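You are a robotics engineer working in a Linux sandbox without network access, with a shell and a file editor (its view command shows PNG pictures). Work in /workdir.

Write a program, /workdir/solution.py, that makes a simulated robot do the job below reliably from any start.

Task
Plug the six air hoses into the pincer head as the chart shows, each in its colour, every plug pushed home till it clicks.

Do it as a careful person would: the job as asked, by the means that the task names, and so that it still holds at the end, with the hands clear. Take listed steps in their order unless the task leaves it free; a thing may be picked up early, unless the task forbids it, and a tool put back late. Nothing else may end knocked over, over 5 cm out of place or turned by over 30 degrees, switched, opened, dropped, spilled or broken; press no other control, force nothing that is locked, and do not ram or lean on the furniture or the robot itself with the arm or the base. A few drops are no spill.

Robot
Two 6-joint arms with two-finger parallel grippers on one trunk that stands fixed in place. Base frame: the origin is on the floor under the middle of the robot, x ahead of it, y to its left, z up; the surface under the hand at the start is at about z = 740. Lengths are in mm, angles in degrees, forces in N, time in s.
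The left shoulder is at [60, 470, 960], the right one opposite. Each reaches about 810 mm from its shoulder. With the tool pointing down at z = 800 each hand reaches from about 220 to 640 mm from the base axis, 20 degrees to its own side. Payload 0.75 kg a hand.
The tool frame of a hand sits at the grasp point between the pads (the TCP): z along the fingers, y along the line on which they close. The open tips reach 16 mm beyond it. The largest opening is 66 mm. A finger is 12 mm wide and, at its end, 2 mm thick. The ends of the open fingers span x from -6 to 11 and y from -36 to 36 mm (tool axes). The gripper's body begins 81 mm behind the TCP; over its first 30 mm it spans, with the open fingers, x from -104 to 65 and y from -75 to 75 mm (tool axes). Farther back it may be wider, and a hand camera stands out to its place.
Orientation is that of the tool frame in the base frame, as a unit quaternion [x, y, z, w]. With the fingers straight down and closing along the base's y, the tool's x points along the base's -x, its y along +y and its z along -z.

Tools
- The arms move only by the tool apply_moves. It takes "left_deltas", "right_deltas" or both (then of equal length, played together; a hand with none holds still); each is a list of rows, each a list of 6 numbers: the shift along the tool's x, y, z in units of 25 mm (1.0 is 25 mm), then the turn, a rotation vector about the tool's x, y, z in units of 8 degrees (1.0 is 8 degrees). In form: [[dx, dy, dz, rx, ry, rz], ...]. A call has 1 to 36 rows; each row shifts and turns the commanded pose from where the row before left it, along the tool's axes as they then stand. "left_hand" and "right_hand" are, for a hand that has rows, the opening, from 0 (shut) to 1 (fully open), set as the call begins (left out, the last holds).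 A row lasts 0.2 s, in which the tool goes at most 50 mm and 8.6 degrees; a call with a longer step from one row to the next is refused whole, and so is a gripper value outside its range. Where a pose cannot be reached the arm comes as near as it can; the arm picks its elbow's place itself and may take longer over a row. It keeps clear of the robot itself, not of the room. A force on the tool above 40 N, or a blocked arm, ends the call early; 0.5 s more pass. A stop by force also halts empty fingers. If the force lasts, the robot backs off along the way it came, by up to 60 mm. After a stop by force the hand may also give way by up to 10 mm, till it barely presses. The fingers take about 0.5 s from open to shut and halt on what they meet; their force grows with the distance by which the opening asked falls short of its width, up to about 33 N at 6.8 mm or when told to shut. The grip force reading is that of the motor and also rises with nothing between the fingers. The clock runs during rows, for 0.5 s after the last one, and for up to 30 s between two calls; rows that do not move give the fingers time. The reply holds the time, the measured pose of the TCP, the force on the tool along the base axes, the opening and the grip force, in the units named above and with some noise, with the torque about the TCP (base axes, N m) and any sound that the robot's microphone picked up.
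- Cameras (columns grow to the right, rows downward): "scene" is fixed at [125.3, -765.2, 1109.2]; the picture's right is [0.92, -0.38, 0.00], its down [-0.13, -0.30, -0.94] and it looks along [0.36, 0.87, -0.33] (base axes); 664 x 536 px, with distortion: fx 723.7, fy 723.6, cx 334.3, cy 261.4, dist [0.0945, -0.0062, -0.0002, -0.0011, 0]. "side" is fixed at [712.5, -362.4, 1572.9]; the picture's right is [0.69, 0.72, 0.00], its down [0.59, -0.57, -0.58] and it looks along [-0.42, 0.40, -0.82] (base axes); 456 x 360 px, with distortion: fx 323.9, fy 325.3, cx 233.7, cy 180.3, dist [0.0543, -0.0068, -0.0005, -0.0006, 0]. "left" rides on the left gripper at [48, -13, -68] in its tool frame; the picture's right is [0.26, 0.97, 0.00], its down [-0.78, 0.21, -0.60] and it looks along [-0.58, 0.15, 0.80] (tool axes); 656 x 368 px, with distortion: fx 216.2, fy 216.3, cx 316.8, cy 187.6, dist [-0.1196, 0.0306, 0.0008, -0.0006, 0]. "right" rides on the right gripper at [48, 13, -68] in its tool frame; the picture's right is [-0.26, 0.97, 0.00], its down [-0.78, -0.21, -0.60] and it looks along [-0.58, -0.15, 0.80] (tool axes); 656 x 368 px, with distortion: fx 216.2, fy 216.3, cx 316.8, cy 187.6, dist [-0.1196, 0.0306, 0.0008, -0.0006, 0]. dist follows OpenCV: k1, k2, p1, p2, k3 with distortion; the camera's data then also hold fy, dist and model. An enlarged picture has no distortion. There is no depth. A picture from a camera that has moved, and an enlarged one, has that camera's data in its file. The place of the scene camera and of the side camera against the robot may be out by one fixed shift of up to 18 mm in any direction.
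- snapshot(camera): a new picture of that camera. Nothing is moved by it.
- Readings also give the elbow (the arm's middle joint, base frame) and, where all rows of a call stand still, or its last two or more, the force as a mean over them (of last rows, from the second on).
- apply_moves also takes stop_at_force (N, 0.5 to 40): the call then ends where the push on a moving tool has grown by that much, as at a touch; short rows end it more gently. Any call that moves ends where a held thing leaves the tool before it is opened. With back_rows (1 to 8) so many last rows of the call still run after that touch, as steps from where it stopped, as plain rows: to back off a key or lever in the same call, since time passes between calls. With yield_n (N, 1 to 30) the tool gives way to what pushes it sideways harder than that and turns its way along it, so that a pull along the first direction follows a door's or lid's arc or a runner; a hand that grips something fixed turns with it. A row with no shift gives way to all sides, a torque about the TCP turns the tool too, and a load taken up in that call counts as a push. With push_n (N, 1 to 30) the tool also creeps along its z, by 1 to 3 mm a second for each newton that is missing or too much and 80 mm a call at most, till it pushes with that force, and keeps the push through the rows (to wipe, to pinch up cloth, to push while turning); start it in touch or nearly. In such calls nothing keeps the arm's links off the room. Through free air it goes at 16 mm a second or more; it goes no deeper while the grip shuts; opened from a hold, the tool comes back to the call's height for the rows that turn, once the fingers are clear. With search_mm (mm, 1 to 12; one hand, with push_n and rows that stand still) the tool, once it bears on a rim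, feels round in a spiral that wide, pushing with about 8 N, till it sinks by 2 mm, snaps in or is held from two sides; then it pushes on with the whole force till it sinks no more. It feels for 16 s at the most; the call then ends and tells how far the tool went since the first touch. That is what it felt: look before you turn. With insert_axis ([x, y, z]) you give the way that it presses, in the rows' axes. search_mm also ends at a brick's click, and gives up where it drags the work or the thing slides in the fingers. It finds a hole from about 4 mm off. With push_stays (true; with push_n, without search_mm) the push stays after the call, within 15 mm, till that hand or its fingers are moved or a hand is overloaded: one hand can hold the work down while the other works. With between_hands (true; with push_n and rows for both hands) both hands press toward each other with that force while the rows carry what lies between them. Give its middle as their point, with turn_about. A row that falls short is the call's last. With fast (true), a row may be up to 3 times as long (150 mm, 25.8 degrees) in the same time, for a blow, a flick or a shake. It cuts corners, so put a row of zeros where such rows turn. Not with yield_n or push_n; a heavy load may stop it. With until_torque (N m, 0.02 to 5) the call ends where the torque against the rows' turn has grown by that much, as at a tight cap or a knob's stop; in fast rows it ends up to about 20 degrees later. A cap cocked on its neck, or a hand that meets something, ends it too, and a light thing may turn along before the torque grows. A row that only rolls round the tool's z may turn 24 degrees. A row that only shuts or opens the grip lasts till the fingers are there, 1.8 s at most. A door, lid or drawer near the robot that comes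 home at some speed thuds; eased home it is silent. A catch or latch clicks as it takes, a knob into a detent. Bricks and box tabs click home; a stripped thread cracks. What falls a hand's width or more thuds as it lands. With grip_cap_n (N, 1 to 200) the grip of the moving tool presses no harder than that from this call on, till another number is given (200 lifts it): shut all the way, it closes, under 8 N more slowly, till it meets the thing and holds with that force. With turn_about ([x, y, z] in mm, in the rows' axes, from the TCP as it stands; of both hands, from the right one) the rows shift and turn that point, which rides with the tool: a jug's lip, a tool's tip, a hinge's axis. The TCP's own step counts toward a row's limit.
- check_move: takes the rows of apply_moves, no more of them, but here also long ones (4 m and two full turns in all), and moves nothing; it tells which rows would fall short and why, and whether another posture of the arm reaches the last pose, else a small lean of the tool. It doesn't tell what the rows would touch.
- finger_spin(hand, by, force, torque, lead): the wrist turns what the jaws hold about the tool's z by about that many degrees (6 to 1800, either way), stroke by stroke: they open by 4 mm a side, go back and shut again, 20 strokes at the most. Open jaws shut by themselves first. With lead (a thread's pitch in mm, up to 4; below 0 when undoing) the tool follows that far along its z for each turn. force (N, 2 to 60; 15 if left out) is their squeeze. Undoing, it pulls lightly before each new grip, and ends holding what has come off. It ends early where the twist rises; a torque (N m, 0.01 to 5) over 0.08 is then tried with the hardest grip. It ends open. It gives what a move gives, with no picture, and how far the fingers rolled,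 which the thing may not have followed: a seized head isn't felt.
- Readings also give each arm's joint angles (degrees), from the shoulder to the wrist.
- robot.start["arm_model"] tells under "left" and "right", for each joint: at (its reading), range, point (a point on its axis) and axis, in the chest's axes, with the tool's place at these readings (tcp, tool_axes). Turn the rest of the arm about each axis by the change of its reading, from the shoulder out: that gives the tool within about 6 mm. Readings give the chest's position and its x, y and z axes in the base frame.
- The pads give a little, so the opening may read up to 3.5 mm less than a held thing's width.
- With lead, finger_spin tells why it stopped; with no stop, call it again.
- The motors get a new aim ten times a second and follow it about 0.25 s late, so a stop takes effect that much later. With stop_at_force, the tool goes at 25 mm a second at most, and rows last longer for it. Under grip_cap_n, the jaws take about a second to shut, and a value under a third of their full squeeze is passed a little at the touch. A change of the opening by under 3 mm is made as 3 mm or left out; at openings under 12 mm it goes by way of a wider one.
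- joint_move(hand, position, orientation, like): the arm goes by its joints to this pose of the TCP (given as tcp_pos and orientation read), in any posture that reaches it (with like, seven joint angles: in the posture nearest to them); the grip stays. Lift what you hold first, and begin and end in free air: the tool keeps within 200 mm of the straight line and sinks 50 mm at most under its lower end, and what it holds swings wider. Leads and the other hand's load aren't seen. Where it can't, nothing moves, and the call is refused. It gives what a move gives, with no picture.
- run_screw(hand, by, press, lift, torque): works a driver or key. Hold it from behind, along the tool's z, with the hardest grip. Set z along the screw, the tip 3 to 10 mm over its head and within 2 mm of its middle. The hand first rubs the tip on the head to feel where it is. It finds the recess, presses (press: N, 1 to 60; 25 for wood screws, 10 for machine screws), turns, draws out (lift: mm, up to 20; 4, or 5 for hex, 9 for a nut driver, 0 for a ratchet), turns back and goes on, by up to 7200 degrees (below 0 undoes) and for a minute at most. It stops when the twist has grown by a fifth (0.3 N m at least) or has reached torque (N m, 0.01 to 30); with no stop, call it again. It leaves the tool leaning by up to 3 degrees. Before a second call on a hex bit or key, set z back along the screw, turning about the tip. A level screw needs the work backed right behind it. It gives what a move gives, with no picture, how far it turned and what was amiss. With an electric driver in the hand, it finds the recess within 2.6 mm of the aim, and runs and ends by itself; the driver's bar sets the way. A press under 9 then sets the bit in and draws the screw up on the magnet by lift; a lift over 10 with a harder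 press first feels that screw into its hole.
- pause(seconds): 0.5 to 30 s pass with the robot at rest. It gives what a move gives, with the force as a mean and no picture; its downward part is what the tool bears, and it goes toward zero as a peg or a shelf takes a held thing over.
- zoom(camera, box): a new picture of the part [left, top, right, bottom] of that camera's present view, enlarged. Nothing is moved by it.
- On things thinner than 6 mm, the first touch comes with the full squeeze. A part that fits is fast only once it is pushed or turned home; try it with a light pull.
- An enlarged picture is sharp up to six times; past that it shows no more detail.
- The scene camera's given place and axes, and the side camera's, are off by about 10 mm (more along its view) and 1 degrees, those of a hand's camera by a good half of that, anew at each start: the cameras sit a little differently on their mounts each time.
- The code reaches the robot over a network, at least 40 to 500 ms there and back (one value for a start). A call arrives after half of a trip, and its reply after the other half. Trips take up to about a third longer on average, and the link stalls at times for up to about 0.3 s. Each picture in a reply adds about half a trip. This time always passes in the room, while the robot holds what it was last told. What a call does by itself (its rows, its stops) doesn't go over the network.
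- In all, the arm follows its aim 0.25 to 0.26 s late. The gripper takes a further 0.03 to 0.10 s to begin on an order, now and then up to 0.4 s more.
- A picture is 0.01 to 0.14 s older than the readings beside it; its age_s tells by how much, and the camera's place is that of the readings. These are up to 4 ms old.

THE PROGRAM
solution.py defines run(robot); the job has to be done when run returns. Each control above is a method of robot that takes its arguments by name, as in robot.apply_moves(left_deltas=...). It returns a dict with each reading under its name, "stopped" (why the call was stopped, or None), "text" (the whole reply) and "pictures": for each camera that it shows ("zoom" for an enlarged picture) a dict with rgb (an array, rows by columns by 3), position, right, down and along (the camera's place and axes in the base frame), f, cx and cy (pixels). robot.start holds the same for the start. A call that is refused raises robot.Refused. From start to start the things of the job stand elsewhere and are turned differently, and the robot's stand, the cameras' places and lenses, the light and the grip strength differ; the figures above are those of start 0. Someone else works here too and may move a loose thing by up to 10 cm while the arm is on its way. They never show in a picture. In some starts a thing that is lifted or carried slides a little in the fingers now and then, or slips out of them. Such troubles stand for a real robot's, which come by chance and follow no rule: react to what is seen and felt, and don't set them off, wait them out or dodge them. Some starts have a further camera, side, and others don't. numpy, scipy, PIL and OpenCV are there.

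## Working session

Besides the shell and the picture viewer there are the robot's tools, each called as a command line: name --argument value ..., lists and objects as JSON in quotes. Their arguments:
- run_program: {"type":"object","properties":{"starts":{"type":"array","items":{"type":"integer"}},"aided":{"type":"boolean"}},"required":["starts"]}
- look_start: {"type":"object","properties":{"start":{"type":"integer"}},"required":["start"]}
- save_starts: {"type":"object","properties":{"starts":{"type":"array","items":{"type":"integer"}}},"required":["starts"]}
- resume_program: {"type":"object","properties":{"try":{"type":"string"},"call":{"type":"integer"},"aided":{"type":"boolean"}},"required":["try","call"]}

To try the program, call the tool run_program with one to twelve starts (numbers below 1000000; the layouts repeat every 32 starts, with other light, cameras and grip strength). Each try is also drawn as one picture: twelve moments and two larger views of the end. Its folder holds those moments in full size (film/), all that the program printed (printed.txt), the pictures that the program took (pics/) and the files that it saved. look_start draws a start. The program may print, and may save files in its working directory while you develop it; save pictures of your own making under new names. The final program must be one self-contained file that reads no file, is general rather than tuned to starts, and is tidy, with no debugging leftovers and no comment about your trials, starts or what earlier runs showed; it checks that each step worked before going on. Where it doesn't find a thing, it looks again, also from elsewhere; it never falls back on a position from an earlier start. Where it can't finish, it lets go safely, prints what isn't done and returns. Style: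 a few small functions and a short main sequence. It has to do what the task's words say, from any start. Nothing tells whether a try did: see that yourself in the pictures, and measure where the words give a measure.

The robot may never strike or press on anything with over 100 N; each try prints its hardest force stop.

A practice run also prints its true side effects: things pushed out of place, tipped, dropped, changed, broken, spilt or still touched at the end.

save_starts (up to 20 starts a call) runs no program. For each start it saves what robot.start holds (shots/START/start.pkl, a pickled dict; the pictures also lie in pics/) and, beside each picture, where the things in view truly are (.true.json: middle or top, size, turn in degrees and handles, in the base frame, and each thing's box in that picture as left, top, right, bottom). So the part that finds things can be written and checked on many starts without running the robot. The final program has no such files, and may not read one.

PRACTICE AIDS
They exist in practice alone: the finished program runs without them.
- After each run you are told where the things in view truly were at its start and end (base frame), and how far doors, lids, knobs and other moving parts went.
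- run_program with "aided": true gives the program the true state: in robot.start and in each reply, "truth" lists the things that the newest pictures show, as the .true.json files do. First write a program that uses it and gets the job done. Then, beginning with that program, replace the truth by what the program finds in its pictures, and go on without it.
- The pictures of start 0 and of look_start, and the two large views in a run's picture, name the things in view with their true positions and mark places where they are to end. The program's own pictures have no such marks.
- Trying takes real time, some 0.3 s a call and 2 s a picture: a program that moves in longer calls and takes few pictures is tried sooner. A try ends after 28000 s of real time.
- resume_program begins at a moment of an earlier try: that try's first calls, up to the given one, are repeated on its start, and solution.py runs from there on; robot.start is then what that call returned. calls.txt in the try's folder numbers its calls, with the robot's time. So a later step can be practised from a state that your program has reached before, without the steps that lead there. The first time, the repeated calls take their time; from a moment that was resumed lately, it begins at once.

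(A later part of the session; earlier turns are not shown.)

```bash
cd /workdir; cat solution.py | sed -n 1,620p
```

```text
"""Plug the six air hoses into the pincer head.

The hand cameras find the head by its ports, and both arms are calibrated against it. For each hose, one hand
picks up a plug and lets the hose hang, the other takes the free plug, and each starts its plug in its port.
Then the plugs are pushed home from behind till they click, and the head is looked over.
"""
import contextlib
import functools

import cv2
import numpy as np
from scipy.optimize import least_squares, linear_sum_assignment
from scipy.spatial.transform import Rotation

# The chart in working order: the middle pincer first, and red before the blue that arches over it.
CHART = [("3", "TOE red"), ("5", "TOE blue"),
         ("2", "LEFT red"), ("1", "LEFT blue"),
         ("4", "RIGHT red"), ("6", "RIGHT blue")]
SPARE = "4"  # while it is free, a plug can stand in this port to change hands

# The head's frame: origin in the middle of the numbered row, x towards the pincers, z up.
PORTS = {str(i + 1): (0, 100 - 40 * i) for i in range(6)}
PORTS.update({f"{name} {colour}": (x, y) for colour, x in (("red", 67), ("blue", 132))
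              for name, y in (("LEFT", 95), ("TOE", 0), ("RIGHT", -95))})
PORTS = {name: np.array([x, y, 0.0]) for name, (x, y) in PORTS.items()}
HOLES = np.array(list(PORTS.values()))
TABLE = -43.0
# Solid parts as (x from, x to, y from, y to, top).
BLOCKS = np.array([(-52, 215, -148, 148, -35), (-47, 16, -118, 118, 0)]
                  + [(50, 148, y - 18, y + 18, 0) for y in (-95, 0, 95)]
                  + [(148, 215, y - 14, y + 14, -6) for y in (-95, 0, 95)], float)
CHART_ROOM = np.array([(x, 450, -260, 260, top) for x, top in ((255, 55), (295, 155), (335, 240))], float)


# ---------------------------------------------------------------- geometry

X, Y, Z = np.eye(3)


def frame(R=np.eye(3), p=(0, 0, 0)):
    M = np.eye(4)
    M[:3, :3], M[:3, 3] = R, p
    return M


def inv(M):
    return frame(M[:3, :3].T, -M[:3, :3].T @ M[:3, 3])


def rot(axis, degrees=1):
    return cv2.Rodrigues(np.radians(degrees) * np.asarray(axis, float))[0]


def to_vec(M):
    return np.r_[M[:3, 3], np.degrees(cv2.Rodrigues(M[:3, :3])[0].ravel())]


def from_vec(v):
    return frame(rot(v[3:]), v[:3])


def apply(M, points):
    return np.asarray(points) @ M[:3, :3].T + M[:3, 3]


def shifted(M, v):
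    return frame(M[:3, :3], M[:3, 3] + v)


def norm(v):
    return np.linalg.norm(v, axis=-1)


def unit(v):
    return v / (norm(v)[..., None] + 1e-12)


def heading(v):
    return np.degrees(np.arctan2(v[1], v[0]))


def leaning(yaw, tilt, roll=0):
    """Fingers down, leaning by tilt towards yaw; the camera is underneath at roll 0, on top at 180."""
    return rot(Z, yaw) @ rot(Y, -tilt) @ np.diag([-1.0, 1, -1]) @ rot(Z, roll)


# ---------------------------------------------------------------- kinematics

SIGN = {"left": -1, "right": 1}
UPPER, FORE, HAND = np.hypot(300, 60), 300.0, 199.7
LOW, HIGH = np.array([[-170, -100, 5, -168, 12, -168], [170, 68, 172, 168, 121, 168.0]])
REACH = 596
STAND = np.array([172, 825])  # the robot's own stand reaches this far ahead and this high
STIFFNESS = np.array([50, 270, 225, 45, 45, 15.0])


def shoulder(side):
    return np.array([60, -470 * SIGN[side], 960.0])


def forward(side, q):
    s = SIGN[side]
    upper = rot(Z, s * q[0]) @ rot(Y, q[1])
    fore = upper @ rot(Y, q[2])
    R = fore @ rot(Z, s * q[3]) @ rot(Y, q[4]) @ rot(Z, s * q[5])
    return frame(R, shoulder(side) + upper @ [60, 0, 300] + FORE * fore[:, 2] + HAND * R[:, 2])


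def inverse(side, M):
    """Joint angles with the elbow up and the wrist unflipped; a pose too far away is approached."""
    s, w = SIGN[side], M[:3, 3] - HAND * M[:3, 2] - shoulder(side)
    d = min(norm(w), REACH + 6)
    zenith = np.arctan2(norm(w[:2]), w[2])
    upper = np.degrees(zenith - np.arccos((UPPER ** 2 + d * d - FORE ** 2) / (2 * UPPER * d)) - np.arctan(0.2))
    fore = np.degrees(zenith + np.arccos((FORE ** 2 + d * d - UPPER ** 2) / (2 * FORE * d)))
    R = (rot(Z, heading(w)) @ rot(Y, fore)).T @ M[:3, :3]
    return np.array([s * heading(w), upper, fore - upper, s * heading(R[:2, 2]),
                     np.degrees(np.arccos(np.clip(R[2, 2], -1, 1))), s * heading(R[2, :2] * [-1, 1])])


def lead_for(side, q, point, force):
    """Degrees by which the joints must be aimed ahead for a point of the tool to push with this force."""
    torques = [(apply(forward(side, q + e), point) - apply(forward(side, q - e), point)) @ force / 1000 / np.radians(2)
               for e in np.eye(6)]
    return np.degrees(torques / STIFFNESS)


@functools.lru_cache
def hand_outline(opening):
    """Points on the hand's outer edges in the tool frame."""
    w, edges = opening / 2, []
    for y in (-27, 0, 27):
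        edges += [[(-40, y, -80), (-104, y, -98), (-116, y, -121), (-75, y, -140), (-35, y, -200)],
                  [(30, y, -75), (54, y, -72), (62, y, -83), (35, y, -200)]]
    for s, t in ((1, 1), (1, -1), (-1, 1), (-1, -1)):
        edges += [[(4 + 5 * t, s * (w + 2), 16), (3 + 13 * t, s * (w + 13), -13), (28 * t, s * (w + 21), -50),
                   (24 * t, 77 * s, -73), (24 * t, 77 * s, -99)], [(4 + 5 * t, s * w, 16), (28 * t, s * w, -50)]]
    return np.vstack([np.linspace(a, b, 6) for edge in edges for a, b in zip(edge, edge[1:])])


# ---------------------------------------------------------------- arms

class Trouble(Exception):
    """A step did not work out."""


def camera_pose(picture):
    U, _, V = np.linalg.svd(np.array([picture["right"], picture["down"], picture["along"]]).T)
    return frame(U @ V, picture["position"])


class Arm:
    """One arm in the head's frame. Its true pose is the reading corrected by the calibration."""

    def __init__(self, robot, side, plugged):
        self.robot, self.side, self.sign, self.plugged = robot, side, SIGN[side], plugged
        self.lens, self.gaps = robot.start["pictures"][side], [np.zeros(3)]
        self.read(robot.start)
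        self.base, self.offsets = frame(p=(-400, 0, TABLE - 740)), np.zeros(6)
        turn = inv(self.tcp) @ camera_pose(self.lens)
        self.mount = self.nominal_mount = frame(turn[:3, :3], (47.5, 12.6 * self.sign, -67.6))
        self.other = self.held = self.port = self.pushing = None
        self.misses = []

    def read(self, reply):
        """Take in a reply. The TCP's reading is shifted to agree with the places that pictures give."""
        turn = Rotation.from_quat(reply[self.side + "_orientation"]).as_matrix()
        self.tcp = frame(turn, reply[self.side + "_tcp_pos"])
        self.reading = inverse(self.side, shifted(self.tcp, np.median(self.gaps, 0)))
        self.force = np.array(reply.get(self.side + "_mean force", reply[self.side + "_contact_force"]))
        self.width = reply[self.side + "_gripper_width"]
        self.reply = reply

    @property
    def q(self):
        return self.reading + self.offsets

    @property
    def pose(self):
        return self.at(self.q)

    @property
    def plug(self):
        """The held plug in the head's frame (held is the same in the tool's frame)."""
        return self.held.moved(self.pose)

    def at(self, q):
        return self.base @ forward(self.side, q)

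    def joints(self, M):
        return inverse(self.side, inv(self.base) @ M)

    def room(self, M):
        """About how many degrees the arm is from a joint limit or from its stand; negative if out of reach."""
        reading = self.joints(M) - self.offsets
        stretch = REACH - norm(apply(inv(self.base) @ M, -HAND * Z) - shoulder(self.side))
        stand = (apply(forward(self.side, reading), hand_outline(66))[:, [0, 2]] - STAND).max(1).min()
        return min((reading - LOW).min(), (HIGH - reading).min(), stretch / 2, stand / 2)

    def with_wrist(self, q, position):
        """Keep the wrist angles of q and bring the TCP to position with the first three joints."""
        q = q.copy()
        for _ in range(10):
            q[:3] += 0.7 * (self.joints(frame(self.at(q)[:3, :3], position)) - q)[:3]
        return q

    def rows(self, waypoints, step, start=None):
        """Rows through joint waypoints. Starting from the measured pose takes up what the joints lag."""
        rows, q0 = [], self.reading if start is None else start - self.offsets
        for q1 in np.reshape(waypoints, (-1, 6)) - self.offsets:
            gap = to_vec(inv(forward(self.side, q0)) @ forward(self.side, q1))
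            n = int(max(norm(gap[:3]) / step, norm(gap[3:]) / 6.5, abs(q1 - q0).max() / 10)) + 1
            poses = [forward(self.side, q) for q in np.linspace(q0, q1, n + 1)]
            rows += [(to_vec(inv(a) @ b) / [25, 25, 25, 8, 8, 8]).tolist() for a, b in zip(poses, poses[1:])]
            q0 = q1
        return rows

    def play(self, waypoints, opening=None, still=1, step=30, start=None):
        options = {} if opening is None else {self.side + "_hand": opening / 66}
        send({self: self.rows(waypoints, step, start)}, still, **options)

    def line(self, M):
        """Joint waypoints that take the TCP along a straight line."""
        gap = to_vec(inv(self.pose) @ M)
        n = int(max(norm(gap[:3]) / 20, norm(gap[3:]) / 6)) + 1
        return [self.joints(self.pose @ from_vec(gap * k / n)) for k in range(1, n + 1)]

    def straight(self, M, **options):
        self.play(self.line(M), **options)

    def settle(self, M, tolerance=1.0, tries=5):
        """Reach M precisely. Every joint arrives the way it turns in a descent, so its friction repeats."""
        q = self.joints(M)
        rise = self.joints(shifted(M, 8 * Z)) - q
        back = q + rise + np.where(abs(rise) > 0.05, np.sign(rise), -1) * [1.2, 1.0, 0.9, 1.0, 1.0, 1.0]
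        for attempt in range(tries):
            start = self.q if attempt < 2 else (self.q + q) / 2
            self.play([back, back, *np.linspace(back, q, 4)], start=start)
            if norm((self.pose[:3, 3] - M[:3, 3]) * [1, 1, 0.6]) < tolerance:
                break

    def zoom(self, box):
        """An undistorted picture with the calibrated camera pose."""
        picture = self.robot.zoom(camera=self.side, box=[int(b) for b in box])["pictures"]["zoom"]
        tcp = camera_pose(picture) @ inv(self.nominal_mount)
        self.gaps.append(tcp[:3, 3] - self.tcp[:3, 3])
        reading = inverse(self.side, tcp)
        return View(picture, reading, self.at(reading + self.offsets) @ self.mount)

    def look(self, point, radius):
        """An enlarged picture round a point."""
        p = apply(inv(self.pose @ self.mount), point)
        rows, columns = self.lens["rgb"].shape[:2]
        half = np.clip(radius * self.lens["f"] / p[2], 55, 240) * np.array([1, rows / columns])
        middle = p[:2] / p[2] * self.lens["f"] + [self.lens["cx"], self.lens["cy"]]
        middle = np.clip(middle, half, [columns, rows] - half)
        return self.zoom(np.r_[middle - half, middle + half])


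def send(rows, still=1, **options):
    """Play the rows of one arm or of both. A stop, or a plug that is no longer held, is trouble."""
    first = next(iter(rows))
    count = max(map(len, rows.values())) + still
    for i in range(0, count, 36):
        deltas = {arm.side + "_deltas": (own + [[0.0] * 6] * count)[i:min(i + 36, count)] for arm, own in rows.items()}
        try:
            reply = first.robot.apply_moves(**deltas, **options)
        except first.robot.Refused as refusal:
            raise Trouble(f"a move was refused: {refusal}")
        for arm in (first, first.other):
            arm.read(reply)
        if "snap" in reply["text"] and first.pushing:
            first.plugged[first.pushing] = True
        lost = [arm for arm in (first, first.other) if arm.held and arm.width < 8]
        for arm in lost:
            arm.held = None
        if lost or reply["stopped"]:
            raise Trouble(reply["stopped"] or "a plug slipped out of the fingers")


def both_arms(robot):
    plugged = {}  # the ports with a plug in them, and whether it has clicked
    left, right = Arm(robot, "left", plugged), Arm(robot, "right", plugged)
    left.other, right.other = right, left
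    return {"left": left, "right": right}


# ---------------------------------------------------------------- pictures

class View:
    """A picture and the pose of the camera that took it."""

    def __init__(self, picture, reading, pose):
        self.rgb, self.f = picture["rgb"], picture["f"]
        self.centre = np.array([picture["cx"], picture["cy"]])
        self.reading, self.pose = reading, pose
        self.smooth = cv2.GaussianBlur(self.rgb.astype(np.float32), (0, 0), 0.8)

    @property
    def eye(self):
        return self.pose[:3, 3]

    def project(self, points, pose=None):
        p = apply(inv(self.pose if pose is None else pose), points)
        return p[..., :2] / np.maximum(p[..., 2:], 1) * self.f + self.centre

    def rays(self, pixels):
        p = (np.asarray(pixels, float) - self.centre) / self.f
        return np.concatenate([p, np.ones_like(p[..., :1])], -1) @ self.pose[:3, :3].T

    def on_level(self, pixels, z):
        d = self.rays(pixels)
        return self.eye + d * (z - self.eye[2]) / d[..., 2:]

    def sample(self, pixels, image=None):
        """Colours (or another image) at these pixels; NaN outside the picture."""
        image = self.smooth if image is None else image
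        u = pixels.reshape(-1, pixels.shape[-2], 2).astype(np.float32)
        parts = [cv2.remap(image, v, None, cv2.INTER_LINEAR, borderValue=(np.nan,) * 3)
                 for v in np.array_split(u, len(u) // 30000 + 1)]
        return np.concatenate(parts).reshape(pixels.shape[:-1] + image.shape[2:])


def dark_spots(view, size=27):
    """Centres of small, dark, elliptical spots."""
    grey = cv2.GaussianBlur(view.rgb.astype(np.float32).max(2), (0, 0), 0.7)
    around = cv2.morphologyEx(grey, cv2.MORPH_CLOSE, cv2.getStructuringElement(cv2.MORPH_ELLIPSE, (size, size)))
    mask = ((grey < 0.68 * around) & (around > 50)).astype(np.uint8)
    spots = []
    for contour in cv2.findContours(mask, cv2.RETR_LIST, cv2.CHAIN_APPROX_NONE)[0]:
        if len(contour) >= 8:
            middle, (a, b), _ = cv2.fitEllipse(contour)
            if 0.3 * b < a and b < size and abs(cv2.contourArea(contour) / (np.pi * a * b / 4) - 1) < 0.1:
                spots.append(middle)
    return np.reshape(spots, (-1, 2))


def hole_contrast(view, port):
    """How much brighter it is all round a port than in its middle: about 1 with a plug in it, over 2 if it is open."""
    middles = PORTS[port] + np.stack(np.meshgrid([-1, 0, 1], [-1, 0, 1], [0]), -1).reshape(-1, 1, 3)
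    rim = np.array([rot(Z, angle) @ X for angle in range(0, 360, 30)])
    inner, outer = (np.nan_to_num(view.sample(view.project(middles + r * rim))).min(-1) for r in (1.5, 5.3))
    return (np.percentile(outer, 20, axis=1) / (inner.max(1) + 1)).max()


def match_holes(view, camera, spots, index):
    """Refine the camera's pose in the head's frame, given the spot that shows each hole (-1: none)."""
    seen = index >= 0
    fit = least_squares(lambda v: (view.project(HOLES[seen], camera @ from_vec(v)) - spots[index[seen]]).ravel(),
                        np.zeros(6), loss="soft_l1", f_scale=0.4)
    camera = camera @ from_vec(fit.x)
    gaps = norm(view.project(HOLES, camera)[:, None] - spots)
    return camera, np.where(gaps.min(1) < 1.5, gaps.argmin(1), -1)


def find_head(view):
    """The camera's pose in the head's frame from the pattern of the ports, or None."""
    spots = dark_spots(view)
    if len(spots) < 6:
        return None
    seen = view.on_level(spots, 0) @ [1, 1j, 0]
    model, matches = HOLES @ [1, 1j, 0], set()
    for a, b in zip(*np.triu_indices(len(model), 1)):
        scale = (seen - seen[:, None]) / (model[b] - model[a])
        for i, j in zip(*np.nonzero((abs(abs(scale) - 1) < 0.22) & (abs(np.angle(scale)) < 0.5))):
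            gaps = abs((seen[i] + scale[i, j] * (model - model[a]))[:, None] - seen)
            index = np.where(gaps.min(1) < 8, gaps.argmin(1), -1)
            matches.add((np.clip(1 - gaps.min(1) / 8, 0, 1).sum(), tuple(index)))
    best, most = None, 5
    for index in list(dict.fromkeys(index for _, index in sorted(matches, reverse=True)))[:5]:
        camera, index = view.pose, np.array(index)
        for _ in range(2):
            if (index >= 0).sum() >= 5:
                camera, index = match_holes(view, camera, spots, index)
        found = index >= 0
        if found.sum() > most and found[6:].sum() >= 2 and found[:6].sum() >= 2:
            best, most = camera, found.sum()
    return best


# ---------------------------------------------------------------- plugs

TINT = {"red": np.array([1.0, -0.7, -0.3]), "blue": np.array([-0.8, -0.1, 0.9])}
TIP, RADIUS = 21.0, 6.8
HUE, DARK, ANY = range(3)


class Plug:
    """A plug's colour, its centre, and its axis, which points to the tip."""

    def __init__(self, colour, centre, axis, score=0):
        self.colour, self.centre, self.axis, self.score = colour, centre, axis, score

    def at(self, s):
        return self.centre + s * self.axis

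    def moved(self, M):
        return Plug(self.colour, apply(M, self.centre), M[:3, :3] @ self.axis, self.score)


def plug_edges():
    """Edges of a plug: along its axis, radius, place across it, outward step (along, radial), kind."""
    edges = []
    for t in np.linspace(-0.8, 0.8, 7):
        edges += [(s, RADIUS, t, out, 0, kind)
                  for s, out, kind in ((-8, 1, HUE), (3, -1, DARK), (5, 1, DARK), (9, 1, ANY))]
    for t in (-1, 1):
        edges += [(s, RADIUS, t, 0, 1, HUE) for s in (-16.5, -15, -13, -11, -9.5)]
        edges += [(s, RADIUS + s + 18, t, -0.7, 0.7, HUE) for s in (-19, -20)]
        edges += [(s, RADIUS, t, 0, 1, DARK) for s in (3.7, 4.3)] + [(s, RADIUS, t, 0, 1, ANY) for s in (6, 7, 8)]
        edges += [(s, 2.95, t, 0, 1, ANY) for s in (12, 14, 16, 18)] + [(20, 2, t, 0.7, 0.7, ANY)]
    return np.array(edges, float)


EDGES = plug_edges()


def on_plug(eye, centre, axis, places):
    """Points on the side of the plug that faces the eye, for many poses at once."""
    centre, axis = centre[..., None, :], axis[..., None, :]
    towards = eye - centre - ((eye - centre) * axis).sum(-1, keepdims=True) * axis
    s, r, t = places.T[:3, :, None]
    angle = np.arcsin(t) * (1 - 2 / np.pi * r / np.maximum(norm(towards)[..., None], 20))
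    return centre + s * axis + r * (np.cos(angle) * unit(towards) + np.sin(angle) * np.cross(axis, unit(towards)))


def edge_strength(view, colour, centre, axis, width):
    """For each pose and edge, how clearly the picture shows it (about 0 to 1)."""
    width = max(width, 1.2 * np.median(norm(centre - view.eye)) / view.f)
    step = np.c_[EDGES[:, 3:5], np.zeros(len(EDGES))] * width
    inner, outer = (view.sample(view.project(on_plug(view.eye, centre, axis, EDGES[:, :3] + k * step)))
                    for k in (-1, 1))
    change = np.nan_to_num(np.log((inner + 12) / (outer + 12)))
    return np.tanh(np.select([EDGES[:, 5] == HUE, EDGES[:, 5] == DARK],
                             [change @ TINT[colour] / 0.6, -change.mean(-1) / 0.5], norm(change) / 0.8))


def fit_plug(views, guess, spread, penalty=lambda centres, axes: 0, rounds=20):
    """Search round a guess for the pose whose edges show best in these views."""
    random = np.random.default_rng(0)
    mean, cov = np.r_[guess.centre, guess.axis], np.diag(np.square(np.repeat(spread, 3)))
    for width in np.r_[np.geomspace(1.2, 0.22, rounds - 4), [0.22] * 4]:
        poses = random.multivariate_normal(mean, cov, 500)
        poses[0] = mean
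        poses[:, 3:] = unit(poses[:, 3:])
        centres, axes = poses[:, :3], poses[:, 3:]
        scores = np.mean([edge_strength(view, guess.colour, centres, axes, width) for view in views], (0, 2))
        best = np.argsort(penalty(centres, axes) - scores)[:40]
        mean = poses[best].mean(0)
        cov = 0.25 * cov + 0.9 * np.cov(poses[best].T)
    return Plug(guess.colour, mean[:3], unit(mean[3:]), scores[best].mean())


# ---------------------------------------------------------------- moving about

def ground(points, plugged=(), margin=0, wary=False):
    """Height of the solids under these points, grown sideways by margin; if wary, with the hoses and the chart."""
    plugs = [(x - 7, x + 7, y - 7, y + 7, 31 + 50 * wary) for x, y, _ in (PORTS[name] for name in plugged)]
    boxes = np.vstack([BLOCKS, *plugs, *CHART_ROOM[:3 * wary]])
    p = np.asarray(points)[..., None, :2]
    inside = ((p > boxes[:, [0, 2]] - margin) & (p < boxes[:, [1, 3]] + margin)).all(-1)
    return np.where(inside, boxes[:, 4], TABLE).max(-1)


def clearance(M, opening, *surroundings):
    """Height of the hand above the things under it."""
    points = apply(M, hand_outline(opening))
    return (points[:, 2] - ground(points, *surroundings)).min()


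def route(arm, M, shares, gap):
    """Joint waypoints to M: the TCP on a straight line, raised where the hand needs it."""
    joints = arm.q + np.outer(shares, arm.joints(M) - arm.q)
    line = arm.pose[:3, 3] + np.outer(shares, (M - arm.pose)[:3, 3])
    poses = [arm.at(arm.with_wrist(q, p)) for q, p in zip(joints, line)]
    lack = [gap - clearance(pose, arm.width, arm.plugged, 20, True) for pose in poses]
    steps = abs(np.arange(len(shares)) - np.arange(len(shares))[:, None])
    lift = np.clip((lack - 15.0 * np.maximum(steps - 1, 0)).max(1), 0, None)
    return [arm.with_wrist(q, p + up * Z) for q, p, up in zip(joints, line, lift)] + [joints[-1]]


def travel(goals, gap=25, opening=None, still=1, gently=False):
    """Take one arm or both through free air to their goals; gently, so that what hangs from a hand does not swing."""
    n = 2 + int(max(max(norm((M - arm.pose)[:3, 3]) / 25, abs(arm.joints(M) - arm.q).max() / 5.5)
                    for arm, M in goals.items()))
    shares = np.polyval([6, -15, 10, 0, 0, 0], np.linspace(0, 1, 34)) if gently else np.linspace(0, 1, n)
    options = {arm.side + "_hand": opening / 66 for arm in goals if opening and not arm.held}
    send({arm: arm.rows(route(arm, M, shares, gap), 30) for arm, M in goals.items()}, still, **options)


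def overlook(arm, x=50, y=260):
    """A pose from which the hand's camera looks down on a place; y counts towards the arm's own side."""
    poses = (frame(leaning(yaw * arm.sign, 42, 180), (x - back, -(y + 100) * arm.sign, 150))
             for yaw in (90, 70) for back in (0, 30, 60, 90))
    return max(poses, key=lambda M: min(arm.room(M), 4))


def park(*arms):
    """Take these arms out of the way, to where they see the loose hoses."""
    goals = {arm: overlook(arm) for arm in arms}
    if any(norm((M - arm.pose)[:3, 3]) > 20 for arm, M in goals.items()):
        travel(goals, gap=60, opening=66, still=3)


# ---------------------------------------------------------------- calibration

def locate_head(arms):
    """Find the head roughly and make it the origin for both arms. Gives the arm that saw it."""
    for side, x, y in (("left", 0, 40), ("right", 0, -40), ("left", 70, 110), ("right", 70, -110),
                       ("left", -60, 0), ("right", -60, 0)):
        arm = arms[side]
        travel({arm: frame(leaning(20 * arm.sign, 10), (x, y, 170))}, opening=66, still=3)
        view = arm.zoom([100, 0, 540, 250])
        camera = find_head(view)
        if camera is not None:
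            change = camera @ inv(view.pose)
            for each in arms.values():
                each.base = frame(rot(Z, heading(change[:2, 0])), change[:3, 3] * [1, 1, 0]) @ each.base
            return arm
        park(arm)
    raise Trouble("the pincer head was not found")


def facing(arm, R, point, distance, aside=0):
    """The tool pose with turn R whose camera sees the point above the fingers."""
    return frame(R, point - R @ apply(arm.mount, distance * unit(np.array([aside, -0.35, 1]))))


def calibrate(arm):
    """Look at the ports from many sides; fit the arm's base, joint offsets and camera mount to that."""
    sightings = []
    for yaw, tilt, roll in ((-30, 5, 0), (0, 30, 0), (0, 0, 0), (20, -20, 0), (50, 10, 0), (80, 30, 0), (90, 0, 0),
                            (110, 15, 0), (130, 25, 0), (130, 10, 180), (130, 40, 180), (100, 20, 180),
                            (95, 45, 180), (70, 40, 180), (0, 45, 180), (-10, 25, 180)):
        poses = [facing(arm, leaning(yaw * arm.sign, tilt, roll), np.array([x, y * arm.sign, 0]), distance)
                 for x, y, distance in ((50, -10, 190), (40, -40, 170), (40, -60, 210), (30, -70, 160), (0, -100, 190))]
        poses = [M for M in poses if arm.room(M) > 3 and clearance(M, 66, (), 30, True) > 50]
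        if poses:
            travel({arm: poses[0]}, gap=55, opening=66, still=3)
            view = arm.zoom([110, 0, 530, 236])
            sightings.append((view.reading, find_head(view)))
    sightings = [(reading, camera) for reading, camera in sightings if camera is not None]
    if len(sightings) < 4:
        raise Trouble(f"the {arm.side} hand's camera did not see the head often enough")

    def residuals(x):
        gaps = [to_vec(inv(from_vec(x[:6]) @ arm.base @ forward(arm.side, reading + x[6:12])
                           @ arm.nominal_mount @ from_vec(x[12:])) @ camera) for reading, camera in sightings]
        likely = [30, 30, 5, 0.5, 0.5, 5] + [1, 1, 1, 2, 2, 2] + [6, 6, 8, 0.8, 0.8, 0.8]
        return np.r_[np.ravel(np.multiply(gaps, [5, 5, 5, 20, 20, 20])), x / likely]

    fit = least_squares(residuals, np.zeros(18), loss="soft_l1", f_scale=2)
    x = fit.x
    arm.base, arm.offsets, arm.mount = from_vec(x[:6]) @ arm.base, x[6:12], arm.nominal_mount @ from_vec(x[12:])


def set_up(arms):
    park(*arms.values())
    first = locate_head(arms)
    for arm in sorted(arms.values(), key=lambda a: a is not first):
        calibrate(arm)
        park(arm)


# ---------------------------------------------------------------- finding loose plugs

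def sleeve_spots(view, colour, distance):
    """Pixels where there is a patch of this colour as thick as a plug's sleeve."""
    scale = view.f / distance
    tint = np.clip(view.smooth @ TINT[colour] / np.percentile(view.smooth, 75), 0, None).astype(np.float32)
    disc = lambda mm: cv2.getStructuringElement(cv2.MORPH_ELLIPSE, (int(mm * scale) | 1,) * 2)
    thick = cv2.morphologyEx(tint, cv2.MORPH_OPEN, disc(6))
    patch = cv2.GaussianBlur(thick - cv2.morphologyEx(thick, cv2.MORPH_OPEN, disc(24)), (0, 0), 2 * scale)
    rows, columns = np.nonzero((patch == cv2.dilate(patch, disc(16))) & (patch > 0.06))
    return np.c_[columns, rows][np.argsort(-patch[rows, columns])[:14]]


def resting(centres, axes):
    """A mild penalty for poses in which a plug would not lie flat on what is under it."""
    return 0.03 * np.tanh(abs(centres[:, 2] - ground(centres) - RADIUS) / 4) + 0.03 * np.tanh(abs(axes[:, 2]) / 0.1)


def plug_at(view, colour, pixel):
    """The best lying plug whose sleeve is at this pixel."""
    sleeves = [view.on_level(pixel, level + RADIUS) for level in (0, -35, TABLE)]
    sleeve = next((p for p in sleeves if ground(p, (), 3) + RADIUS >= p[2] - 1), sleeves[-1])
    poses = np.array([np.r_[sleeve + rot(Z, a) @ [13.5 + along, across, 0], rot(Z, a) @ X]
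                      for a in range(0, 360, 12) for along in (-3, -1.5, 0, 1.5, 3) for across in (-2, 0, 2)])
    best = poses[edge_strength(view, colour, poses[:, :3], poses[:, 3:], 1.3).mean(1).argmax()]
    return fit_plug([view], Plug(colour, best[:3], best[3:]), (1.5, 0.1), resting, rounds=10)


def lying_plugs(arm, colour):
    """The plugs of this colour that lie under the hand's camera."""
    view = arm.zoom([90, 0, 566, 268])
    plugs = [plug_at(view, colour, pixel) for pixel in sleeve_spots(view, colour, view.eye[2] - TABLE)]
    return [plug for plug in plugs
            if plug.score > 0.33 and plug.centre[0] < 315 and ground(plug.centre, arm.plugged, 12) <= 0]


def hose_beside(view, plug):
    """Whether a hose runs so close beside a lying plug that the fingers would take it along."""
    along, across = np.meshgrid(np.arange(-2, 12, 2), [-13, -11.5, -10, -8.5, 8.5, 10, 11.5, 13])
    points = plug.at(along[..., None]) + across[..., None] * np.cross(Z, plug.axis) - 4.3 * Z
    colours = np.nan_to_num(view.sample(view.project(points)))
    tints = np.max([colours @ tint for tint in TINT.values()], 0) / (colours.max(-1) + 12)
    return np.median(tints.max(0)) > 0.42


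def survey(arms, colour, place):
    """The loose plugs of this colour that the arms see from where they are parked, or over another place."""
    plugs = []
    for arm in arms.values():
        if place:
            travel({arm: overlook(arm, *place)}, still=3)
        plugs += lying_plugs(arm, colour)
        park(arm)
    plugs.sort(key=lambda plug: -plug.score)
    return [plug for i, plug in enumerate(plugs) if all(norm(plug.centre - better.centre) > 15 for better in plugs[:i])]
```

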